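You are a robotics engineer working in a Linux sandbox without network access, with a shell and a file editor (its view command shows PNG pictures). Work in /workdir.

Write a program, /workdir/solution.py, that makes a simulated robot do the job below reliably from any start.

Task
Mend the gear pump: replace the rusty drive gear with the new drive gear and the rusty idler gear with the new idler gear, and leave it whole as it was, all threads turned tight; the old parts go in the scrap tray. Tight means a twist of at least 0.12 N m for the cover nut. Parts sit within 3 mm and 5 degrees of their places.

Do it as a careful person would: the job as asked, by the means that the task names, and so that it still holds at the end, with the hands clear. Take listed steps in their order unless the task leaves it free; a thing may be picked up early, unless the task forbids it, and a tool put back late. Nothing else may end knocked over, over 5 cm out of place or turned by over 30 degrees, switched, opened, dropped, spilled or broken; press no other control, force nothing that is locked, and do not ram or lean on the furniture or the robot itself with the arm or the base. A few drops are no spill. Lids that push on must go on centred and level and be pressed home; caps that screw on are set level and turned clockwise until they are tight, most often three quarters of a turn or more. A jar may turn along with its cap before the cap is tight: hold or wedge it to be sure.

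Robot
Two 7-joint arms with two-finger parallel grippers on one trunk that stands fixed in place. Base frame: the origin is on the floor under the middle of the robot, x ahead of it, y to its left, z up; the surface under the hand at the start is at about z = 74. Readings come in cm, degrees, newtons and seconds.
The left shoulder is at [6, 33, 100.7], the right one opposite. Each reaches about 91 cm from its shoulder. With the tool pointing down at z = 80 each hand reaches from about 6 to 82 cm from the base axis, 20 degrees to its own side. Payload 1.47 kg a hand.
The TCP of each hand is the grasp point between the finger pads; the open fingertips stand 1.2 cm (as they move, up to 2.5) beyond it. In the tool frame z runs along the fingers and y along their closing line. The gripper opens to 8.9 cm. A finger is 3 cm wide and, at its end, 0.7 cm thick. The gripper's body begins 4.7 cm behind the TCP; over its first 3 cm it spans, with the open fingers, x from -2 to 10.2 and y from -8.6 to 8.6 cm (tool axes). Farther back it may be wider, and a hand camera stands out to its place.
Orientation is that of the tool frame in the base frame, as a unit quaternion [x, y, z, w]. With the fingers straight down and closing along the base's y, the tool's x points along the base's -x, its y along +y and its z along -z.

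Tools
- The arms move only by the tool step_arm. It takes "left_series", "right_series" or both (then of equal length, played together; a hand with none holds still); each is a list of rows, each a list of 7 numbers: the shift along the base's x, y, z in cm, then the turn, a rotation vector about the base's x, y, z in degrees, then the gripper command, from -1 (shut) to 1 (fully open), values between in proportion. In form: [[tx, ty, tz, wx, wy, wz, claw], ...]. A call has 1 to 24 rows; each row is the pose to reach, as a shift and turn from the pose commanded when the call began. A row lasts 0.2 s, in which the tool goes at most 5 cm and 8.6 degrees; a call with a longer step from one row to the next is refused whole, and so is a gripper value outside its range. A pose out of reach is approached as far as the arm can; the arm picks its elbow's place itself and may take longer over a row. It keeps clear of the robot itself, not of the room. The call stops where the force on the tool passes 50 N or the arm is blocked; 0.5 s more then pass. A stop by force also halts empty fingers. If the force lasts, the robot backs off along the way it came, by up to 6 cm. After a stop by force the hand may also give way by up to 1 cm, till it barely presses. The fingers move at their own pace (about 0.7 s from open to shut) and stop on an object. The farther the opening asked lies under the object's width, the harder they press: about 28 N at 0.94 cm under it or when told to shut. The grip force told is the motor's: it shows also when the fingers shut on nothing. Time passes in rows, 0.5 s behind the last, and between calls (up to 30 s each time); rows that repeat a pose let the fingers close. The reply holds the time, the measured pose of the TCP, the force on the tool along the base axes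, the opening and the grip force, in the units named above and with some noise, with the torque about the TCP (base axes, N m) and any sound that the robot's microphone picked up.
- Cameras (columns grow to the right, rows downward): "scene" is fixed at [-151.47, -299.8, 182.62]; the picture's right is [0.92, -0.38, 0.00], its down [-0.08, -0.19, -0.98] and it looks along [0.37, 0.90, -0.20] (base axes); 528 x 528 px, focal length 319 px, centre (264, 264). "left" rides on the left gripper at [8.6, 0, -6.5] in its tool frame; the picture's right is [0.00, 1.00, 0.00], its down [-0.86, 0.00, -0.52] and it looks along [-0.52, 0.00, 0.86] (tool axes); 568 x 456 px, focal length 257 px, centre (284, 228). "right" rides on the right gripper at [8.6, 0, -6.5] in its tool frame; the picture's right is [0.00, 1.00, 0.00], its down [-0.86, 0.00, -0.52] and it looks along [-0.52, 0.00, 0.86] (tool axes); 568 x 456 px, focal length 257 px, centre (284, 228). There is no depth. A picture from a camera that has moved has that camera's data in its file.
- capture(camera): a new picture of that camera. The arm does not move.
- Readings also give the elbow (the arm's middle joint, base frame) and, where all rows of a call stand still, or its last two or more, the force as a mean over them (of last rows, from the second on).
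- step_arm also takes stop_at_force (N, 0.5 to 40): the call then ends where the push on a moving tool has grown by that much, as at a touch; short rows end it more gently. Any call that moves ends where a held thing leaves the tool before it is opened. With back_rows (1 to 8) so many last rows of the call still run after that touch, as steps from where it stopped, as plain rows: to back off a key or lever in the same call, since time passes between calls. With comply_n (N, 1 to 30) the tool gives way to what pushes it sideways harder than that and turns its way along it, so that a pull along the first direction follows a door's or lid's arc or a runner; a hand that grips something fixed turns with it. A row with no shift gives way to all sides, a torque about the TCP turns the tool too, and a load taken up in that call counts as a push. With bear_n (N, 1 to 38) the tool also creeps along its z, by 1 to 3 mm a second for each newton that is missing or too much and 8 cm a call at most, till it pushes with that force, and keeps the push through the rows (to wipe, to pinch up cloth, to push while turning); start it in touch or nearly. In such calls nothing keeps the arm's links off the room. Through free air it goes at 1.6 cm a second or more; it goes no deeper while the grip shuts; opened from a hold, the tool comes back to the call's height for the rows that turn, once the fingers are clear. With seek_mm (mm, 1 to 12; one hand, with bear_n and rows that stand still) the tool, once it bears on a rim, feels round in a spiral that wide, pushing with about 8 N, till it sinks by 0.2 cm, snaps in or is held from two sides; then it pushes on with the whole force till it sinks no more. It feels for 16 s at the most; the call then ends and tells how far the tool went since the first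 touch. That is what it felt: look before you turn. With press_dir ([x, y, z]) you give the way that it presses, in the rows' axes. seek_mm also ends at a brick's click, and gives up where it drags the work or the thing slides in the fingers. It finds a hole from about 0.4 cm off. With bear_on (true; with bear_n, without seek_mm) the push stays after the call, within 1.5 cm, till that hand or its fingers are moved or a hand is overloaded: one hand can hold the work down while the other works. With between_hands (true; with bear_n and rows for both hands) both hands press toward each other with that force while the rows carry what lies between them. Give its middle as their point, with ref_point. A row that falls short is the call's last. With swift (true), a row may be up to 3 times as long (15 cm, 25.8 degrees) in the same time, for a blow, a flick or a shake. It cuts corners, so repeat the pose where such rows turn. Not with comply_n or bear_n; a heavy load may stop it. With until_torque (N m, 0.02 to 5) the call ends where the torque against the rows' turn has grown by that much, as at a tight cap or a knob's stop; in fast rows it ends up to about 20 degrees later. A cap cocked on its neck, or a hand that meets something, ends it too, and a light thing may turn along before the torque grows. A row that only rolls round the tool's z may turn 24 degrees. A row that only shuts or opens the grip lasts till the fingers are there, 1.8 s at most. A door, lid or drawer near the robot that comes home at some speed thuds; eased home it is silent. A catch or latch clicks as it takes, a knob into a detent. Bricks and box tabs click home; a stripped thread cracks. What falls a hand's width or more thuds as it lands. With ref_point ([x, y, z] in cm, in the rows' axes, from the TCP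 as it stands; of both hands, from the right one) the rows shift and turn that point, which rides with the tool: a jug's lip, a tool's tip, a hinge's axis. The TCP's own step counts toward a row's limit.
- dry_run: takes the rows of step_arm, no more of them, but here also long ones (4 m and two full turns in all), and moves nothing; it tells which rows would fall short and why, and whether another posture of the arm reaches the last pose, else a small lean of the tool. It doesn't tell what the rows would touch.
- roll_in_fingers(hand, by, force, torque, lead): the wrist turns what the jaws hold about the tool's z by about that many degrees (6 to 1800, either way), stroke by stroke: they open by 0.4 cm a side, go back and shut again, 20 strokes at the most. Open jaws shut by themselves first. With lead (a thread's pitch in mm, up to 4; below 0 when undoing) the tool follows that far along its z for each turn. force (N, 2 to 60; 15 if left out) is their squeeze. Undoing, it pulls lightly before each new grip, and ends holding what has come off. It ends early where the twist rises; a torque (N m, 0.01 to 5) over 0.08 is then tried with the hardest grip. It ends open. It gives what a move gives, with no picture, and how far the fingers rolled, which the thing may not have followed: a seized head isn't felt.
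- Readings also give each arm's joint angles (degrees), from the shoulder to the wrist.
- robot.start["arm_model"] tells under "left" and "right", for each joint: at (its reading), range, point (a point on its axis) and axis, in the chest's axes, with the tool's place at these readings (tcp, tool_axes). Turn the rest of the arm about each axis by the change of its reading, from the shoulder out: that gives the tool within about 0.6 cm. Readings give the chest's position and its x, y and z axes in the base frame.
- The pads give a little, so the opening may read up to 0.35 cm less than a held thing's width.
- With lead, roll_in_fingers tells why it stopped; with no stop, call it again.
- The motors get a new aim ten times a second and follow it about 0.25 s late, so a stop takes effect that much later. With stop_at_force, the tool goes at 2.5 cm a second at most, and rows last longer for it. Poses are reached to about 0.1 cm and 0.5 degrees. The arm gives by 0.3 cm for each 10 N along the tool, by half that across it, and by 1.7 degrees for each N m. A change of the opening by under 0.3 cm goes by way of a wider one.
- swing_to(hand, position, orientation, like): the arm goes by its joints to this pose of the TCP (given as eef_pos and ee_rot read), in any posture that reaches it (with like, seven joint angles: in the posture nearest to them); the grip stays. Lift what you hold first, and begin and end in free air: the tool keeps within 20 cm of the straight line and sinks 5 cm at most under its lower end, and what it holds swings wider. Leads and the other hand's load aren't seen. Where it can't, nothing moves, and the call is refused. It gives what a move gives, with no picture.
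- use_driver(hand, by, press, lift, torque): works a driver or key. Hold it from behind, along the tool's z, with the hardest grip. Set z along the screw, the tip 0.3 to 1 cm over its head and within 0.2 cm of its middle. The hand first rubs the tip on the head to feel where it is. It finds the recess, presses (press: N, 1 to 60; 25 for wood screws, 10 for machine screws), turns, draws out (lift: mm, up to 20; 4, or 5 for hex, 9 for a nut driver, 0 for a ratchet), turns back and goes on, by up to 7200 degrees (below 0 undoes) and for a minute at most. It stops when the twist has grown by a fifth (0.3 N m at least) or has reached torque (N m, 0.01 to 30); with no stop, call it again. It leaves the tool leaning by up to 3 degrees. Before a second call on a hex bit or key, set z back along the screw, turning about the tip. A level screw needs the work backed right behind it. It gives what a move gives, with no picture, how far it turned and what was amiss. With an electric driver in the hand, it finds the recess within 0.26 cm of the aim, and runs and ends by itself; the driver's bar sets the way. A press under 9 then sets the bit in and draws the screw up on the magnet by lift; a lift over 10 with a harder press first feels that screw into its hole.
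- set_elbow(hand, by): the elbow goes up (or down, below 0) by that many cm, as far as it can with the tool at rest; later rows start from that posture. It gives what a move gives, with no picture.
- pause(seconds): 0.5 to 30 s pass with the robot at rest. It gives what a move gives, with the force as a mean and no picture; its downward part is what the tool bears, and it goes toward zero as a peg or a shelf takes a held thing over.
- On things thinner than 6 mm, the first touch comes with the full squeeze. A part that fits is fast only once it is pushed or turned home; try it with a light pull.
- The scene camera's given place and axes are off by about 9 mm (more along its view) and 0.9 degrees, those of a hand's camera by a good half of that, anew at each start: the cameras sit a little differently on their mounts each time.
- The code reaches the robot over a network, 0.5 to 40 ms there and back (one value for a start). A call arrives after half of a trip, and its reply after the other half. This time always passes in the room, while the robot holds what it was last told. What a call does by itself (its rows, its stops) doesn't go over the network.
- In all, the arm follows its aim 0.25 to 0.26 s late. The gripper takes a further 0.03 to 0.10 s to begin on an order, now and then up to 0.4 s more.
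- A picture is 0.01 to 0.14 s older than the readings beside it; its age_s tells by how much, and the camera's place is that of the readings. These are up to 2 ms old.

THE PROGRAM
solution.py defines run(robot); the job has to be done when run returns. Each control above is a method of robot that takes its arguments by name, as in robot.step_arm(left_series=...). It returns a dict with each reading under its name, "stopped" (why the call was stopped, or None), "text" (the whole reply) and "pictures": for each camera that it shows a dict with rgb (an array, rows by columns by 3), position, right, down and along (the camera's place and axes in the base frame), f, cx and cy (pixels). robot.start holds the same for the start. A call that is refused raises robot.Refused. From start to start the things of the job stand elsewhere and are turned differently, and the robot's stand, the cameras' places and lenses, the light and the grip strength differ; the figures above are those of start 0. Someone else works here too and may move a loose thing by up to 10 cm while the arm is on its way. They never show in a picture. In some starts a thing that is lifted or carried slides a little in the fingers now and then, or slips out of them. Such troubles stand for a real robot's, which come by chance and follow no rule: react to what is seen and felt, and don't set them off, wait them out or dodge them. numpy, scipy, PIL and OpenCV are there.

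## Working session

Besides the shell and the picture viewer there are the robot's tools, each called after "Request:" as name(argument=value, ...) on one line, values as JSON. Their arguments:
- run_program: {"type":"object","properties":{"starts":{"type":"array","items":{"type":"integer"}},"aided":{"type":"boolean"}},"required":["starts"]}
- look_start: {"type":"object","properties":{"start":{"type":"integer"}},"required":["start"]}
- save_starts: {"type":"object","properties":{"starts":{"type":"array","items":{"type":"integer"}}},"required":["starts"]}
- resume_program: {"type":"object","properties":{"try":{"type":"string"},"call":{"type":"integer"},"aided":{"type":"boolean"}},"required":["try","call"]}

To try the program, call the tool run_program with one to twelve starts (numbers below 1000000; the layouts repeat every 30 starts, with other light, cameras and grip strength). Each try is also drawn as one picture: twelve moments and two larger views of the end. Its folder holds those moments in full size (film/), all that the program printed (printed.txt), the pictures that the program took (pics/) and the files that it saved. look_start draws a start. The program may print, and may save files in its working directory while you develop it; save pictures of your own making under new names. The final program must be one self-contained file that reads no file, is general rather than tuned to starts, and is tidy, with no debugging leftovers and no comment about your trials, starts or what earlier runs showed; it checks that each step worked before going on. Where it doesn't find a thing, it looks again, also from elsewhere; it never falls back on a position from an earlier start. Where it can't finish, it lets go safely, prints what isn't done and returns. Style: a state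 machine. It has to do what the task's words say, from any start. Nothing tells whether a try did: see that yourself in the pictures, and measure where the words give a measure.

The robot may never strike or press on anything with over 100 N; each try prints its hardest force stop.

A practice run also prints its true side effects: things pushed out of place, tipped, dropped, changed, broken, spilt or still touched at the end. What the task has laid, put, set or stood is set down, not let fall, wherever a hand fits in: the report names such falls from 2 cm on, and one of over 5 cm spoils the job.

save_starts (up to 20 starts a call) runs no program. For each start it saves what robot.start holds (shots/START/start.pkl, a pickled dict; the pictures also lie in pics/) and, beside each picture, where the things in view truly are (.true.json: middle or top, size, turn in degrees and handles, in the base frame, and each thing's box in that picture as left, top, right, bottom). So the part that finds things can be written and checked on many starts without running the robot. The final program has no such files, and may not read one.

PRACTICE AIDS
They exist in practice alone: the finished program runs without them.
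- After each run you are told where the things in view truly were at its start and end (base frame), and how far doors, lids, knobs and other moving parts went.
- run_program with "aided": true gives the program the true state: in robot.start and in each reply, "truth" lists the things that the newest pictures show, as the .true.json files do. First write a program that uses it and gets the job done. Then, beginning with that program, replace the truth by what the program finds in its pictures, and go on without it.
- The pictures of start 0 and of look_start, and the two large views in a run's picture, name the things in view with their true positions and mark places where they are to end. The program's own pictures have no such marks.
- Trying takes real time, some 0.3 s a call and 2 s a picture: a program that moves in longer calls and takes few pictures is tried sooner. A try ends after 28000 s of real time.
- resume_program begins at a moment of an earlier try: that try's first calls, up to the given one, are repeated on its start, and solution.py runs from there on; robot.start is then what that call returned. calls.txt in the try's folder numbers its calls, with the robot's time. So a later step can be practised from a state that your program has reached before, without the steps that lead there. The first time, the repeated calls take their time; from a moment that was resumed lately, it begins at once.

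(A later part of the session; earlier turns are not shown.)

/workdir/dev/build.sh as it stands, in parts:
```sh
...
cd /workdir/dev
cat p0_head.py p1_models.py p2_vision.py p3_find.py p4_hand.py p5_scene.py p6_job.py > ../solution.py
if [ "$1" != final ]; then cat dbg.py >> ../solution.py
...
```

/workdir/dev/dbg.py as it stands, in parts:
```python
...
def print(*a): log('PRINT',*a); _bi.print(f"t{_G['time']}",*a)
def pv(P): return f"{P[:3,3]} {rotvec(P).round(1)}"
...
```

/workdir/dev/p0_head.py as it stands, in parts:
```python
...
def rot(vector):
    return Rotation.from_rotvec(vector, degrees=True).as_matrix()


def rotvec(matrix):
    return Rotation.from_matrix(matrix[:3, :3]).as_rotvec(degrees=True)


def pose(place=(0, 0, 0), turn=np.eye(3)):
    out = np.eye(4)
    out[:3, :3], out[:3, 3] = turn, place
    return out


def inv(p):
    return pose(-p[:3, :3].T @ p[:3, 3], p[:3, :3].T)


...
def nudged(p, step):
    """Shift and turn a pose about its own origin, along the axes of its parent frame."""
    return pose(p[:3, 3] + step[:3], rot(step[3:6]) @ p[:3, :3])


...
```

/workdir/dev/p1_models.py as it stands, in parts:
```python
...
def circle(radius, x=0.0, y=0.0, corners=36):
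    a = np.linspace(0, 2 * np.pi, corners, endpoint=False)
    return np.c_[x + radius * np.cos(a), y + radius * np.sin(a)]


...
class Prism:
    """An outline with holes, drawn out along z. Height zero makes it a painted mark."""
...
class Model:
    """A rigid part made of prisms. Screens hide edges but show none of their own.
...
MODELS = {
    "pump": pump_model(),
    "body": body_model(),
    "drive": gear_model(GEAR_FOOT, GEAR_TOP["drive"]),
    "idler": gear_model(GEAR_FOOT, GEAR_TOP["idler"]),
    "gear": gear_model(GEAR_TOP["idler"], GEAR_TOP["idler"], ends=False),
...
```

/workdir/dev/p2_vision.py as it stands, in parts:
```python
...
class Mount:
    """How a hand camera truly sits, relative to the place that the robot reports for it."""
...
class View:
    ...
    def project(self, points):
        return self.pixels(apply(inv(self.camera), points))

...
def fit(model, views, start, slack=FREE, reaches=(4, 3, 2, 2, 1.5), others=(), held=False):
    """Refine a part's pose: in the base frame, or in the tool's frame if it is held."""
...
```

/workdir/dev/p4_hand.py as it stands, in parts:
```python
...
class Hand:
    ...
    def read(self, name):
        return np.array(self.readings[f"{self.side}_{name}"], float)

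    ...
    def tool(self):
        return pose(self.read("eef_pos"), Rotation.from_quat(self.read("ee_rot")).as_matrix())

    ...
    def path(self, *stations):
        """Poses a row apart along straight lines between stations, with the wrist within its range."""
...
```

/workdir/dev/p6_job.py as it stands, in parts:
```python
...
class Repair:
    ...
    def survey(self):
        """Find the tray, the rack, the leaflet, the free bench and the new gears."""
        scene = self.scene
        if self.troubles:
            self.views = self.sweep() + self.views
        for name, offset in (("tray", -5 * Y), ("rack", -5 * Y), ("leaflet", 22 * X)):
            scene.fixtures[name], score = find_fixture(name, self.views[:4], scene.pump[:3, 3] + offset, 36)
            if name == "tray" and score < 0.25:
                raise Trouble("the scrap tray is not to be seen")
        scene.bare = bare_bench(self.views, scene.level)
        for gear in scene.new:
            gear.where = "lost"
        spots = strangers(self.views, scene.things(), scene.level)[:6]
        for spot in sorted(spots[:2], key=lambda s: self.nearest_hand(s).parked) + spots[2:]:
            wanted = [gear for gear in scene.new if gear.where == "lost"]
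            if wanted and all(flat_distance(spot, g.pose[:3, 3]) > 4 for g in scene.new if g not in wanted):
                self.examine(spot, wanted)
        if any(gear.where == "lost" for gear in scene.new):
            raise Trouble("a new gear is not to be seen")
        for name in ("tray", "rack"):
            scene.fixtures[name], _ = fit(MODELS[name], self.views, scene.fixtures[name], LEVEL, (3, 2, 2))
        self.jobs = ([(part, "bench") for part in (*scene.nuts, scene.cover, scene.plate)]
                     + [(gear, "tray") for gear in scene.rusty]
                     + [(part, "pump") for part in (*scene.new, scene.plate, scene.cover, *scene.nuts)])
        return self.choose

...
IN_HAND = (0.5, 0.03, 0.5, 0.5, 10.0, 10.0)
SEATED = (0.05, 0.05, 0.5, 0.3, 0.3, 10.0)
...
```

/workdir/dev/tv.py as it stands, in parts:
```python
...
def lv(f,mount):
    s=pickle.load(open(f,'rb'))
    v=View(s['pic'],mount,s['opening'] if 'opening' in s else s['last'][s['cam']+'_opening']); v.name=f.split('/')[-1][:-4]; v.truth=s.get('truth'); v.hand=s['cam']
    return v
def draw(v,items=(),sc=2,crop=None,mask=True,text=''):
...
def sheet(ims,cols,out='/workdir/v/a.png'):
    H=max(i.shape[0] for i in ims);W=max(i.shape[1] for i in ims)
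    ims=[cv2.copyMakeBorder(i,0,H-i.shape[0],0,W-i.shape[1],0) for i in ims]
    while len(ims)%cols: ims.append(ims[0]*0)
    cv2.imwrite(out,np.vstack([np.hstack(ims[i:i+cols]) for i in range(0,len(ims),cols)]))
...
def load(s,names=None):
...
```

```bash
cd /workdir/runs/011_start0; n=$(grep -n "STATE pick_up pump cover" log.txt | head -1 | cut -d: -f1); sed -n "$((n-28)),$((n+40))p" log.txt | cut -c1-330; grep REFIT log.txt | cut -c1-230
```

```text
Refused: row 2 steps farther than a row can; nothing moved

[317 t 390.9 r 625] PRINT In unscrew: row 2 steps farther than a row can; nothing moved
[317 t 390.9 r 625] STATE recover cover nut
[318 t 392.5 r 628]    step_ l n2  [51.   -2.3  86.55] F [0.03, -0.02, -0.05] T [-0.02, 0.0, -0.04] op 3.01 0.0 j [94, 60, -80, 96, 61, 78, 115] 
[319 t 393.2 r 629]    step_ l n1  [50.89 -2.3  90.34] F [-0.4, 0.4, 0.0] T [0.03, -0.03, -0.01] op 3.01 0.2 j [94, 57, -83, 94, 58, 81, 116] 
[319 t 393.2 r 629] STATE unscrew cover nut
[320 t 393.9 r 630]    step_ l n1  [50.9  -2.27 90.31] F [-0.14, -0.03, 0.1] T [0.02, -0.02, 0.0] op 3.01 0.0 j [94, 57, -83, 94, 58, 81, 116] 
[322 t 397.3 r 633]    step_ l n14  [51.02 -2.25 92.28] F [-0.4, -0.1, 0.6] T [0.03, -0.02, -0.01] op 8.89 0.0 j [69, 26, -37, 96, 17, 64, -161] 
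[324 t 398.3 r 636]   LOOK 34 left
[324 t 398.3 r 636]   REFIT cover nut  score 0.64 change [ 0.11 -0.01 -0.11] [ 0.   0.  -0.3] mid [51.08 -2.34 84.33] y171.5 t0.0 TRUE [38.2, 3.3, 74.7] y-31.0 t0 | [51.0, -2.3, 84.5] y82.0 t0
[325 t 399.8 r 637]    step_ l n2  [51.04 -2.23 92.26] F [-0.19, -0.18, -0.03] T [0.01, 0.01, 0.0] op 2.97 0.0 j [69, 26, -37, 96, 17, 64, -161] 
[326 t 400.5 r 638]    step_ l n1  [50.97 -2.4  90.97] F [0.1, 0.1, -0.3] T [-0.01, -0.01, -0.01] op 2.97 0.0 j [68, 27, -36, 97, 18, 62, -162] 
[327 t 402.6 r 641]    step_ l n8 {'stop_at_force': 6} [50.86 -2.39 86.89] F [0.5, -0.4, 0.5] T [0.01, -0.02, -0.01] op 2.97 0.2 j [67, 29, -34, 100, 19, 57, -163] 
[328 t 403.4 r 641]    step_ l n1  [50.96 -2.36 86.66] F [-0.4, 0.3, 0.2] T [-0.02, 0.0, -0.01] op 2.97 0.1 j [67, 30, -34, 100, 19, 57, -162] 
[329 t 404.3 r 642]    step_ l n1  [51.02 -2.36 86.47] F [0.3, -0.2, -0.1] T [-0.01, 0.04, 0.0] op 2.97 0.0 j [67, 30, -34, 100, 20, 56, -163] 
[330 t 405.6 r 645]    step_ l n2  [51.01 -2.28 86.5 ] F [-0.21, 1.56, 0.52] T [0.04, 0.03, 0.02] op 1.7 27.7 j [67, 30, -34, 100, 20, 56, -163] 
[331 t 409.5 r 653]    step_ l n17  [50.98 -2.33 86.8 ] F [0.3, 0.43, -0.05] T [0.02, 0.0, -0.02] op 1.7 27.6 j [94, 60, -81, 96, 61, 79, 115] 
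[332 t 410.9 r 655]    step_ l n4 {'stop_at_force': 5} [51.07 -2.3  88.12] F [0.1, 0.7, -0.7] T [0.0, -0.02, 0.01] op 1.7 28.0 j [94, 59, -81, 95, 60, 80, 115] 
[333 t 411.8 r 657]    step_ l n2  [51.06 -2.32 88.11] F [0.09, 0.26, -0.47] T [0.01, -0.07, 0.03] op 1.7 27.8 j [94, 59, -81, 95, 60, 80, 115] 
[333 t 411.8 r 657] STATE set_aside cover nut
[335 t 414.2 r 661]    step_ l n8  [38.04 10.99 90.36] F [1.0, 0.6, 0.5] T [-0.02, 0.02, -0.02] op 1.7 28.1 j [132, 46, -107, 136, 48, 70, 57] 
[337 t 415.2 r 664]   LOOK 35 left
[337 t 415.2 r 664]   REFIT cover nut held score 0.52 change [-0.25 -0.01  0.13] [-0.1  0.7 -1.6] mid [37.9  10.71 88.14] y61.7 t0.7 TRUE [38.2, 3.3, 74.7] y-31.0 t0 | [38.1, 11.0, 88.4] y-30.0 t0
[338 t 416.4 r 666]    step_ l n3  [38.12 11.15 78.23] F [-0.3, 0.3, -1.5] T [0.06, -0.01, -0.01] op 1.7 27.3 j [118, 45, -82, 140, 62, 53, 49] 
[339 t 419.0 r 670]    step_ l n11 {'stop_at_force': 3} [38.28 11.25 76.74] F [-0.5, 1.4, 1.1] T [0.01, 0.02, -0.01] op 1.7 28.2 j [115, 45, -78, 140, 64, 52, 47] stopped in row 10 (left hand): the force on the tool changed by as much as was asked; the commanded pose now l
[340 t 420.1 r 672]    step_ l n2  [38.22 11.16 76.74] F [0.05, 0.17, 0.09] T [-0.01, 0.04, 0.03] op 3.04 0.1 j [115, 45, -78, 140, 64, 51, 47] 
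[341 t 421.0 r 673]    step_ l n2  [38.34 11.21 83.75] F [-0.8, -0.2, -0.1] T [-0.02, 0.01, 0.0] op 3.04 0.2 j [125, 43, -94, 139, 53, 59, 53] 
[341 t 421.0 r 673] STATE pick_up pump cover
[343 t 423.1 r 675]    step_ l n7  [50.93  3.74 89.4 ] F [0.4, 0.1, 0.9] T [0.02, 0.02, 0.03] op 8.89 0.0 j [96, 51, -82, 104, 53, 74, 89] 
[344 t 424.2 r 676]    step_ l n2  [50.93  3.75 89.4 ] F [0.18, 0.22, 0.25] T [-0.01, 0.01, -0.02] op 7.21 0.1 j [96, 51, -82, 105, 53, 74, 89] 
[345 t 425.1 r 677]    step_ l n1  [51.01  3.33 88.23] F [-0.5, 0.3, -0.3] T [0.01, 0.02, 0.01] op 7.21 0.1 j [95, 51, -80, 104, 54, 73, 89] 
[346 t 427.2 r 680]    step_ l n8 {'stop_at_force': 6} [50.94  3.27 84.2 ] F [0.8, 0.0, -0.7] T [0.0, -0.01, 0.0] op 7.21 0.1 j [94, 55, -77, 106, 58, 70, 87] 
[347 t 427.9 r 681]    step_ l n1  [51.02  3.42 83.94] F [-0.7, -0.6, -0.8] T [0.06, -0.03, 0.03] op 7.21 0.1 j [94, 55, -77, 106, 58, 70, 87] 
[348 t 428.8 r 681]    step_ l n1  [50.9   3.45 83.78] F [-0.7, -0.1, 0.3] T [-0.03, -0.03, -0.04] op 7.21 0.0 j [93, 55, -76, 106, 58, 70, 87] 
[349 t 430.1 r 686]    step_ l n2  [50.95  3.42 83.83] F [1.59, -0.65, 0.91] T [0.04, 0.08, 0.0] op 5.59 27.6 j [93, 55, -76, 106, 58, 70, 87] 
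[350 t 433.3 r 692]    step_ l n10 {'stop_at_force': 15} [50.97  3.51 88.64] F [0.1, -0.8, -0.6] T [-0.01, 0.02, 0.01] op 0.02 22.9 j [95, 52, -81, 104, 54, 75, 89] stopped in row 10 (left hand): the held thing left the tool; the commanded pose is now the measured one
[350 t 433.3 r 692] PRINT In pick_up: the pump cover slipped out of the fingers
[350 t 433.3 r 692] STATE recover pump cover
[351 t 434.4 r 693]    step_ l n2  [50.97  3.51 88.64] F [-0.01, -0.16, 0.27] T [0.0, 0.0, -0.02] op 2.98 0.1 j [95, 52, -81, 104, 54, 75, 89] 
[352 t 435.1 r 693]    step_ l n1  [50.93  3.54 90.04] F [-0.1, 0.0, 0.4] T [-0.02, -0.05, -0.01] op 2.98 0.0 j [95, 51, -82, 103, 52, 76, 90] 
[352 t 435.1 r 693] STATE hunt pump cover
[354 t 436.5 r 695]    step_ l n4  [50.88  3.62 97.17] F [0.3, 0.3, 0.2] T [0.03, 0.01, 0.01] op 8.86 0.1 j [96, 39, -82, 98, 40, 78, 48] 
[356 t 437.5 r 697]   LOOK 36 left
[358 t 440.3 r 700]    step_ l n11  [46.45  6.21 96.49] F [-0.9, -1.0, -1.7] T [0.02, -0.06, 0.0] op 8.86 0.0 j [94, -13, -58, 129, -17, 44, -93] 
[360 t 441.3 r 702]   LOOK 37 left
[362 t 444.2 r 705]    step_ l n12  [42.49  8.93 94.46] F [0.6, 0.0, -0.2] T [-0.03, -0.02, 0.02] op 8.86 0.1 j [47, -21, -16, 154, -16, 17, 117] 
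[364 t 445.2 r 708]   LOOK 38 left
[364 t 445.2 r 708]   STRANGERS [[55.5, -1.0]] 0.1s
[366 t 447.2 r 709]    step_ l n6  [55.53 -0.9  89.07] F [0.2, 0.0, -0.1] T [-0.03, 0.02, 0.0] op 8.86 0.0 j [51, 31, -21, 90, 12, 62, 67] 
[368 t 448.2 r 711]   LOOK 39 left
[370 t 450.1 r 713]    step_ l n7  [55.51 -0.95 89.11] F [-0.1, 0.4, -0.1] T [-0.01, -0.01, -0.01] op 8.86 0.1 j [36, 29, -2, 90, 1, 61, -45] 
[372 t 451.1 r 715]   LOOK 40 left
[374 t 453.3 r 717]    step_ l n7  [50.79  2.18 87.57] F [0.1, -0.2, 0.3] T [-0.04, -0.03, -0.01] op 8.86 0.0 j [31, 9, 3, 137, -3, 5, -73] 
[376 t 454.3 r 719]   LOOK 41 left
[376 t 454.3 r 720]   FIND_FLAT_PART cover [53.32  4.84 74.1 ] [ -0.    0.  169.6] 0.14 0.9s
[378 t 457.6 r 723]    step_ l n9  [ 48.04  24.98 102.33] F [0.1, -0.3, -0.8] T [-0.02, 0.03, 0.02] op 8.86 0.1 j [21, -10, -9, 118, -2, 71, -139] 
[380 t 458.6 r 724]   LOOK 42 left
[382 t 460.4 r 726]    step_ l n6  [ 48.19   0.13 102.29] F [0.5, -0.8, 1.5] T [0.07, 0.04, -0.02] op 8.86 0.1 j [34, 11, 5, 94, -1, 75, -139] 
[384 t 461.4 r 728]   LOOK 43 left
[386 t 462.9 r 730]    step_ l n4  [ 33.89   8.19 101.86] F [0.2, 0.7, 0.0] T [0.02, 0.03, 0.0] op 8.86 0.1 j [38, -20, 3, 129, 1, 72, -141] 
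[388 t 463.9 r 732]   LOOK 44 left
[390 t 468.9 r 737]    step_ l n22  [ 41.96  48.04 105.18] F [0.6, 0.0, -0.2] T [0.0, 0.01, 0.0] op 8.86 0.1 j [-19, -17, -3, 120, -1, 77, 1] 
[392 t 472.2 r 741]    step_ r n14  [ 48.1  -25.16 102.24] F [-0.3, 0.0, -0.1] T [-0.01, 0.0, -0.03] op 8.86 0.0 j [33, -10, -21, 118, -4, 72, -137] 
[394 t 473.2 r 742]   LOOK 45 right
[396 t 475.0 r 744]    step_ r n6  [ 48.05   0.05 102.13] F [0.9, -1.1, -0.2] T [0.01, 0.03, 0.01] op 8.86 0.0 j [44, 12, -7, 94, 1, 75, -141] 
[398 t 476.0 r 746]   LOOK 46 right
[400 t 477.4 r 747]    step_ r n4  [ 33.97  -8.1  101.9 ] F [0.1, 0.2, 0.5] T [0.03, -0.04, 0.03] op 8.86 0.0 j [51, -20, -8, 128, -3, 72, -137] 
[402 t 478.4 r 749]   LOOK 47 right
[ 75 t  97.9 r 146]   REFIT cover nut  score 0.60 change [ 0.01 -0.01 -0.08] [ 0.   0.  -0.6] mid [50.99  9.26 83.67] y-0.7 t0.0 TRUE [51.0, 9.3, 83.7] y-90.0 t0 | [51.0, -2.3, 83.7] y-90.0 t0
[ 90 t 116.0 r 179]   REFIT cover nut  score 0.62 change [-0.   -0.   -0.17] [ 0.  -0.  -1.2] mid [50.98  9.27 83.68] y-119.0 t0.0 TRUE [51.0, 9.3, 83.8] y152.0 t0 | [51.0, -2.3, 83.7] y-90.0 t0
[105 t 133.5 r 209]   REFIT cover nut  score 0.55 change [ 0.02 -0.01  0.01] [ 0.  -0.  -1.4] mid [51.    9.26 83.86] y120.7 t0.0 TRUE [51.0, 9.3, 83.9] y33.0 t0 | [51.0, -2.3, 83.7] y-90.0 t0
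[120 t 151.1 r 239]   REFIT cover nut  score 0.58 change [ 0.01 -0.02 -0.02] [0.  0.  0.7] mid [50.99  9.25 83.94] y2.8 t0.0 TRUE [51.0, 9.3, 84.0] y-87.0 t0 | [51.0, -2.3, 83.7] y-90.0 t0
[135 t 169.4 r 269]   REFIT cover nut  score 0.55 change [ 0.03 -0.01  0.03] [ 0.   0.  -2.1] mid [51.    9.26 84.1 ] y-59.9 t0.0 TRUE [51.0, 9.3, 84.1] y-148.0 t0 | [51.0, -2.3, 83.7] y-90.0 t0
[150 t 187.9 r 297]   REFIT cover nut  score 0.61 change [ 0.01 -0.01 -0.07] [0.  0.  0.9] mid [50.99  9.27 84.13] y-176.9 t0.0 TRUE [51.0, 9.3, 84.2] y93.0 t0 | [51.0, -2.3, 83.7] y-90.0 t0
[165 t 206.3 r 327]   REFIT cover nut  score 0.57 change [ 0.01 -0.01  0.07] [ 0. -0.  0.] mid [50.99  9.26 84.32] y122.2 t0.0 TRUE [51.0, 9.3, 84.3] y33.0 t0 | [51.0, -2.3, 83.7] y-90.0 t0
[180 t 224.2 r 356]   REFIT cover nut  score 0.54 change [ 0.02 -0.02 -0.03] [ 0.   0.  -1.2] mid [51.    9.25 84.4 ] y0.9 t0.0 TRUE [51.0, 9.3, 84.4] y-88.0 t0 | [51.0, -2.3, 83.7] y-90.0 t0
[195 t 241.7 r 385]   REFIT cover nut  score 0.54 change [ 0.01 -0.02  0.01] [ 0.   0.  -0.7] mid [50.99  9.25 84.5 ] y-118.5 t0.0 TRUE [51.0, 9.3, 84.5] y152.0 t0 | [51.0, -2.3, 83.7] y-90.0 t0
[208 t 257.9 r 414]   REFIT cover nut held score 0.61 change [-0.24 -0.02  0.27] [-0.1  1.  -1.4] mid [37.77  2.61 88.12] y61.3 t1.2 TRUE [37.9, 2.9, 88.3] y-30.0 t0 | [51.0, -2.3, 83.7] y-90.0 t0
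[217 t 269.2 r 432]   REFIT cover nut  score 0.65 change [ 0.01 -0.01 -0.05] [ 0.   0.  -0.4] mid [50.97 -2.34 83.7 ] y-0.5 t0.0 TRUE [38.2, 3.3, 74.7] y-31.0 t0 | [51.0, -2.3, 83.7] y-90.0 t0
[232 t 287.2 r 463]   REFIT cover nut  score 0.54 change [ 0.02 -0.01 -0.1 ] [ 0.   0.  -0.3] mid [50.98 -2.34 83.77] y-68.5 t0.0 TRUE [38.2, 3.3, 74.7] y-31.0 t0 | [51.0, -2.3, 83.8] y-158.0 t0
[247 t 305.3 r 493]   REFIT cover nut  score 0.60 change [ 0.01 -0.   -0.  ] [0.  0.  0.3] mid [50.98 -2.33 83.87] y172.1 t0.0 TRUE [38.2, 3.3, 74.7] y-31.0 t0 | [51.0, -2.3, 83.9] y82.0 t0
[264 t 325.4 r 525]   REFIT cover nut  score 0.62 change [ 0.01 -0.01 -0.02] [0.  0.  0.1] mid [50.98 -2.34 83.97] y111.9 t0.0 TRUE [38.2, 3.3, 74.7] y-31.0 t0 | [51.0, -2.3, 84.0] y22.0 t0
[279 t 343.7 r 553]   REFIT cover nut  score 0.64 change [ 0.01 -0.    0.02] [-0.   0.  -0.1] mid [50.98 -2.33 84.12] y51.8 t0.0 TRUE [38.2, 3.3, 74.7] y-31.0 t0 | [51.0, -2.3, 84.2] y-38.0 t0
[294 t 362.3 r 583]   REFIT cover nut  score 0.57 change [-0.01  0.01  0.03] [-0.  -0.   3.4] mid [50.95 -2.32 84.27] y-4.8 t0.0 TRUE [38.2, 3.3, 74.7] y-31.0 t0 | [51.0, -2.3, 84.3] y-97.0 t0
[309 t 380.2 r 610]   REFIT cover nut  score 0.63 change [ 0.01 -0.   -0.06] [-0.   0.   0.8] mid [50.98 -2.33 84.32] y-127.4 t0.0 TRUE [38.2, 3.3, 74.7] y-31.0 t0 | [51.0, -2.3, 84.4] y142.0 t0
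[324 t 398.3 r 636]   REFIT cover nut  score 0.64 change [ 0.11 -0.01 -0.11] [ 0.   0.  -0.3] mid [51.08 -2.34 84.33] y171.5 t0.0 TRUE [38.2, 3.3, 74.7] y-31.0 t0 | [51.0, -2.3, 84.5] y82.0 t0
[337 t 415.2 r 664]   REFIT cover nut held score 0.52 change [-0.25 -0.01  0.13] [-0.1  0.7 -1.6] mid [37.9  10.71 88.14] y61.7 t0.7 TRUE [38.2, 3.3, 74.7] y-31.0 t0 | [38.1, 11.0, 88.4] y-30.0 t0
```

```bash
cd /workdir/dev; cat > tr.py <<'E'
import pickle,glob,os,json,time,sys
D=os.path.dirname(os.path.abspath(__file__))
exec(open(D+'/tv.py').read())
for f in ['p4_hand.py','p5_scene.py','p6_job.py']: exec(compile(open(D+'/'+f).read(),f,'exec'))
def rv(run,n):
    f=f'/workdir/runs/{run}/v{n:03d}.pkl'; s=pickle.load(open(f,'rb')); m=Mount(); m.error=s['mount']; m.known=True
    v=lv(f,m); v.s=s; return v
def known(v,without=(),hand=True):
    s=v.s; K=[(MODELS['body'],s['pump'])]+[(MODELS[n],P) for n,P in s['fixtures'].items()]
    for n,k,w,P in s['parts']:
        if n in without or w=='lost': continue
        if w=='hand':
            if hand: K.append((MODELS[k],v.tool@P))
        else: K.append((MODELS[k],P))
    return K
def tru(v,name): return [t for t in v.truth or [] if name in t['name']]
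def raw(v,at=None,size=200,sc=2.5):
    im=cv2.resize(v.rgb[:,:,::-1],None,fx=sc,fy=sc,interpolation=cv2.INTER_CUBIC)
    if at is not None: im=cv2.getRectSubPix(im,(int(size*sc),)*2,tuple(map(float,v.project(np.array(at,float))*sc)))
    cv2.putText(im,v.name,(5,18),0,0.6,(0,255,255),2); return im
E
python3 - <<'E'
from tr import *
V=[rv('011_start0',n) for n in (36,37,38,41)]
for v in V[:1]: print(tru(v,'cover'),tru(v,'plate'))
h=[rv('011_start0',n) for n in (26,35)]
ims=[raw(v,[51,3.5,82],200,2.4) for v in V]
for v in h:
    P=v.tool@[p for p in v.s['parts'] if p[2]=='hand'][0][3]; ims.append(raw(v,P[:3,3],100,4.8))
sheet(ims,3)
E
```

```text
[{'name': 'pump cover', 'centre': [51.0, 3.5, 82.4], 'size': [14.2, 5.6, 2.1], 'yaw': -90.0, 'tilt': 0, 'foot_top_z': [81.3, 83.4]}, {'name': 'cover nut', 'centre': [38.2, 3.3, 74.7], 'size': [1.7, 2.0, 1.5], 'yaw': -31.0, 'tilt': 0, 'foot_top_z': [74.0, 75.5]}, {'name': 'cover nut', 'centre': [38.3, 11.3, 74.7], 'size': [1.7, 2.0, 1.5], 'yaw': -31.0, 'tilt': 0, 'foot_top_z': [74.0, 75.5]}] [{'name': 'wear plate', 'centre': [51.0, 3.5, 80.9], 'size': [14.2, 5.6, 0.8], 'yaw': -90.0, 'tilt': 0, 'foot_top_z': [80.5, 81.3]}]
```

View /workdir/v/a.png

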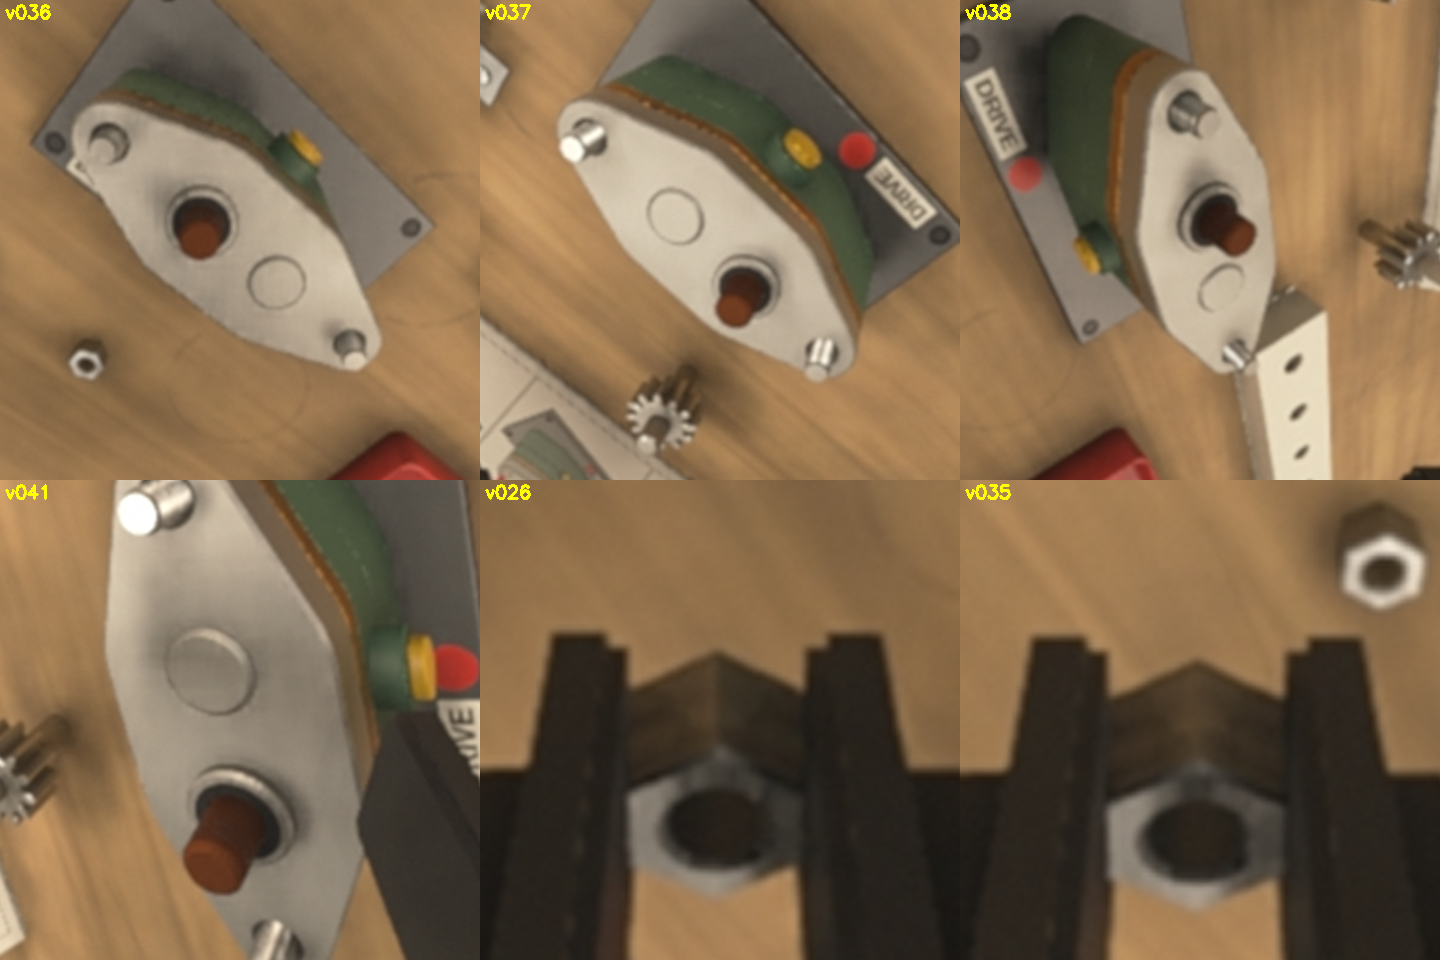

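```bash
cd /workdir/dev; python3 - <<'E'
from tr import *
ims=[]
for n in (26,35):
    v=rv('011_start0',n); H=[p for p in v.s['parts'] if p[2]=='hand'][0][3]
    print(pv(H), pv(v.tool), tru(v,'nut'))
    for sl in (IN_HAND,(0.03,0.03,0.5,0.5,1,10)):
        P,s=fit(MODELS['nut'],[v],H,sl,(3,2,2,1.5),held=True); print(pv(P),s)
        ims.append(draw(v,[(MODELS['nut'],v.tool@P)],7,crop=70,mask=False))
    ims.append(draw(v,[(MODELS['nut'],v.tool@H)],7,crop=70,mask=False))
sheet(ims,3)
E
```

```text
[ -0.036   0.001   2.835 179.844  -0.001   0.07 ] [  37.939    2.839   90.475 -155.674  -89.675   -0.114] [{'name': 'cover nut', 'centre': [37.9, 2.9, 88.3], 'size': [1.7, 2.0, 1.5], 'yaw': -30.0, 'tilt': 0, 'foot_top_z': [87.6, 89.1]}, {'name': 'cover nut', 'centre': [51.0, -2.3, 83.7], 'size': [1.7, 2.0, 1.5], 'yaw': -90.0, 'tilt': 0, 'foot_top_z': [82.9, 84.4]}]
[ -0.28   -0.02    3.103 179.699  -2.247  -1.466] 0.6080642233656245
[ -0.038  -0.018   2.87  179.691  -2.594  -0.073] 0.4941459154095389
[  0.015   0.      2.835 180.     -0.      0.   ] [  38.049   10.91    90.359 -155.646  -89.954    0.32 ] [{'name': 'cover nut', 'centre': [38.2, 3.3, 74.7], 'size': [1.7, 2.0, 1.5], 'yaw': -31.0, 'tilt': 0, 'foot_top_z': [74.0, 75.5]}, {'name': 'cover nut', 'centre': [38.1, 11.0, 88.4], 'size': [1.7, 2.0, 1.5], 'yaw': -30.0, 'tilt': 0, 'foot_top_z': [87.6, 89.1]}]
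[ -0.239  -0.015   2.966 179.891  -2.546  -1.114] 0.515320421181262
[  0.013  -0.01    2.73  179.924   1.046  -0.101] 0.3898667386334222
```

View /workdir/v/a.png

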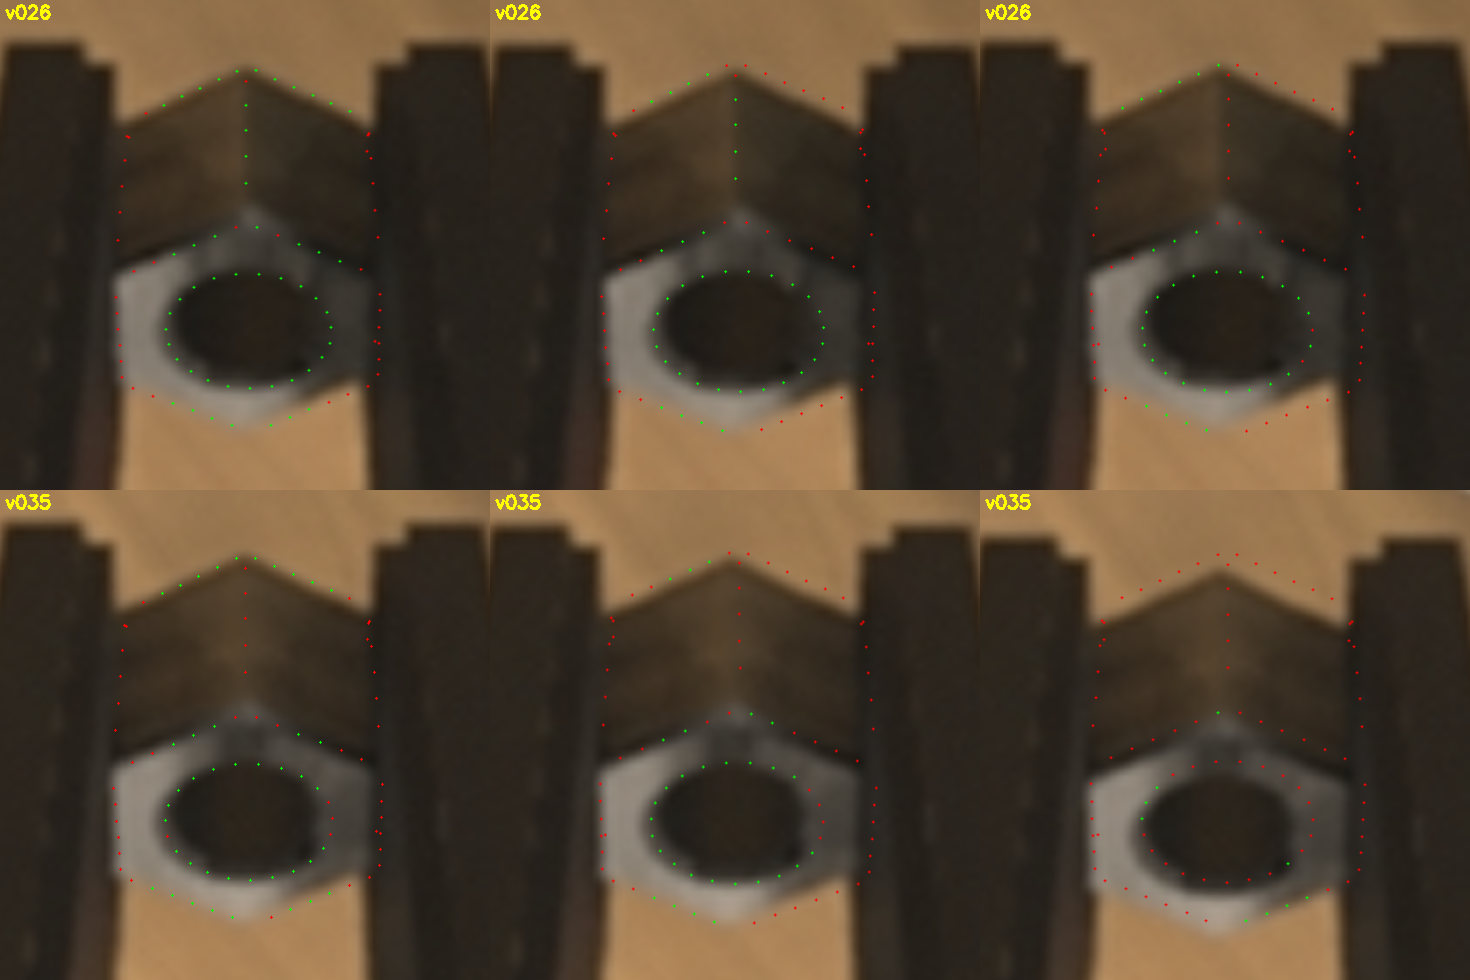

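```bash
cd /workdir/dev; python3 - <<'E'
from tr import *
import itertools
V=[rv('011_start0',n) for n in (26,35)]
m=Mount(); m.error=nudged(np.eye(4),np.array([-0.005,0.096,-0.139,-0.143,-0.113,-0.248])); m.known=True
V6=[lv(f'../runs/006_start0/nut{k}_held.pkl',m) for k in (0,1)]
for v in V6: print(pv(v.tool),tru(v,'nut'))
S=[rv('011_start0',n) for n in (17,27)]
H0=pose((0,0,2.8),rot(X*180))
for fl,hr,dz in itertools.product((1.7,1.66),(0.54,0.5,0.47),(0,0.04,0.08)):
    M=Model([Prism(circle(fl/np.sqrt(3),corners=6),dz,1.5-dz,[circle(hr)],spacing=0.15,creased=True)])
    out=[]
    for v in V+V6:
        P,s=fit(M,[v],H0,IN_HAND,(4,3,2,2,1.5),held=True); out.append('x%.2f z%.2f t%.1f s%.2f'%(P[0,3],P[2,3],rotvec(P@inv(H0))[1],s))
    for v in S:
        k=0 if v is S[0] else 1
        K=known(v,('cover nut',)); P0=v.s['pump']@pose((0,5.8*(1-2*k),8.9))
        P,s=fit(M,[v],P0,SEATED,(3,2,2,1.5),K); out.append('dz%.2f s%.2f'%(P[2,3]-82.9,s))
    print(fl,hr,dz,' | '.join(out))
E
```

```text
[  50.932   -2.345   91.05   127.39  -127.127   -0.342] [{'name': 'cover nut', 'centre': [51.0, 9.3, 83.7], 'size': [1.7, 2.0, 1.5], 'yaw': -90.0, 'tilt': 0, 'foot_top_z': [82.9, 84.4]}, {'name': 'cover nut', 'centre': [51.0, -2.3, 89.0], 'size': [1.7, 2.0, 1.5], 'yaw': -60.0, 'tilt': 0, 'foot_top_z': [88.3, 89.8]}]
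[  50.89     9.363   90.949 -127.303  126.893   -1.3  ] [{'name': 'cover nut', 'centre': [51.0, 9.3, 88.8], 'size': [1.7, 2.0, 1.5], 'yaw': -60.0, 'tilt': 1, 'foot_top_z': [88.1, 89.6]}, {'name': 'cover nut', 'centre': [52.4, 22.1, 74.7], 'size': [1.7, 2.0, 1.5], 'yaw': -60.0, 'tilt': 0, 'foot_top_z': [74.0, 75.5]}]
1.7 0.54 0 x-0.28 z3.10 t0.8 s0.60 | x-0.24 z2.96 t0.6 s0.51 | x-0.28 z3.02 t0.6 s0.55 | x-0.30 z3.21 t1.7 s0.51 | dz0.02 s0.60 | dz0.05 s0.65
1.7 0.54 0.04 x-0.08 z2.91 t2.1 s0.62 | x-0.03 z2.76 t1.9 s0.53 | x-0.03 z2.78 t2.8 s0.56 | x-0.07 z2.99 t3.1 s0.51 | dz0.06 s0.59 | dz0.10 s0.66
1.7 0.54 0.08 x0.11 z2.71 t3.0 s0.59 | x0.13 z2.61 t3.4 s0.52 | x0.18 z2.58 t4.1 s0.55 | x0.16 z2.76 t4.2 s0.50 | dz0.10 s0.61 | dz0.12 s0.65
1.7 0.5 0 x-0.15 z2.95 t0.1 s0.45 | x-0.31 z3.02 t-1.6 s0.45 | x-0.35 z3.07 t-1.9 s0.45 | x-0.33 z3.22 t-0.4 s0.47 | dz0.01 s0.59 | dz0.14 s0.62
1.7 0.5 0.04 x-0.01 z2.83 t1.6 s0.47 | x-0.11 z2.83 t-0.1 s0.45 | x-0.15 z2.87 t-0.4 s0.47 | x-0.12 z3.02 t0.8 s0.49 | dz0.05 s0.57 | dz0.17 s0.62
1.7 0.5 0.08 x0.03 z2.76 t-0.1 s0.51 | x0.04 z2.68 t0.6 s0.43 | x0.07 z2.67 t0.9 s0.47 | x0.10 z2.80 t2.0 s0.49 | dz0.10 s0.61 | dz0.15 s0.60
1.7 0.47 0 x-0.11 z2.85 t-0.8 s0.40 | x-0.33 z3.02 t-2.7 s0.42 | x-0.37 z3.08 t-2.9 s0.46 | x0.08 z2.71 t0.2 s0.30 | dz0.02 s0.54 | dz0.17 s0.59
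1.7 0.47 0.04 x0.00 z2.82 t1.8 s0.41 | x-0.18 z2.89 t-1.3 s0.45 | x-0.18 z2.90 t-1.7 s0.46 | x-0.15 z3.03 t-1.0 s0.52 | dz0.07 s0.53 | dz0.16 s0.61
1.7 0.47 0.08 x0.01 z2.78 t-1.3 s0.44 | x-0.00 z2.73 t0.2 s0.43 | x0.02 z2.70 t-0.3 s0.46 | x0.05 z2.83 t0.4 s0.52 | dz0.11 s0.58 | dz0.12 s0.57
1.66 0.54 0 x-0.22 z3.04 t0.1 s0.64 | x-0.17 z2.90 t0.6 s0.57 | x-0.17 z2.92 t1.1 s0.57 | x-0.18 z3.10 t1.7 s0.54 | dz-0.01 s0.59 | dz0.07 s0.72
1.66 0.54 0.04 x-0.03 z2.85 t1.4 s0.65 | x0.03 z2.71 t1.8 s0.57 | x0.04 z2.71 t2.4 s0.58 | x0.04 z2.88 t3.0 s0.53 | dz0.05 s0.58 | dz0.11 s0.72
1.66 0.54 0.08 x0.17 z2.65 t2.3 s0.61 | x0.19 z2.55 t2.9 s0.55 | x0.24 z2.52 t3.7 s0.57 | x0.26 z2.66 t4.2 s0.52 | dz0.09 s0.60 | dz0.15 s0.70
1.66 0.5 0 x-0.11 z2.92 t-0.1 s0.49 | x-0.19 z2.90 t-1.2 s0.47 | x-0.24 z2.96 t-1.9 s0.47 | x-0.22 z3.12 t-0.4 s0.49 | dz-0.02 s0.57 | dz0.13 s0.69
1.66 0.5 0.04 x0.04 z2.77 t1.0 s0.51 | x-0.04 z2.76 t-0.2 s0.48 | x-0.04 z2.77 t-0.4 s0.49 | x-0.01 z2.91 t0.8 s0.49 | dz0.05 s0.56 | dz0.15 s0.69
1.66 0.5 0.08 x0.13 z2.67 t0.1 s0.55 | x0.11 z2.61 t0.8 s0.44 | x0.17 z2.56 t0.8 s0.49 | x0.21 z2.69 t2.0 s0.50 | dz0.07 s0.60 | dz0.19 s0.65
1.66 0.47 0 x-0.10 z2.92 t0.0 s0.42 | x-0.25 z2.95 t-2.8 s0.45 | x-0.26 z2.96 t-3.0 s0.45 | x-0.23 z3.11 t-2.1 s0.51 | dz0.03 s0.53 | dz0.11 s0.67
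1.66 0.47 0.04 x0.05 z2.76 t1.0 s0.43 | x-0.08 z2.79 t-1.5 s0.46 | x-0.07 z2.78 t-1.8 s0.47 | x-0.04 z2.93 t-1.0 s0.51 | dz0.09 s0.54 | dz0.13 s0.66
1.66 0.47 0.08 x0.09 z2.68 t-1.8 s0.46 | x0.08 z2.63 t-0.2 s0.44 | x0.14 z2.58 t-0.3 s0.47 | x0.16 z2.72 t0.1 s0.51 | dz0.11 s0.56 | dz0.16 s0.64
```

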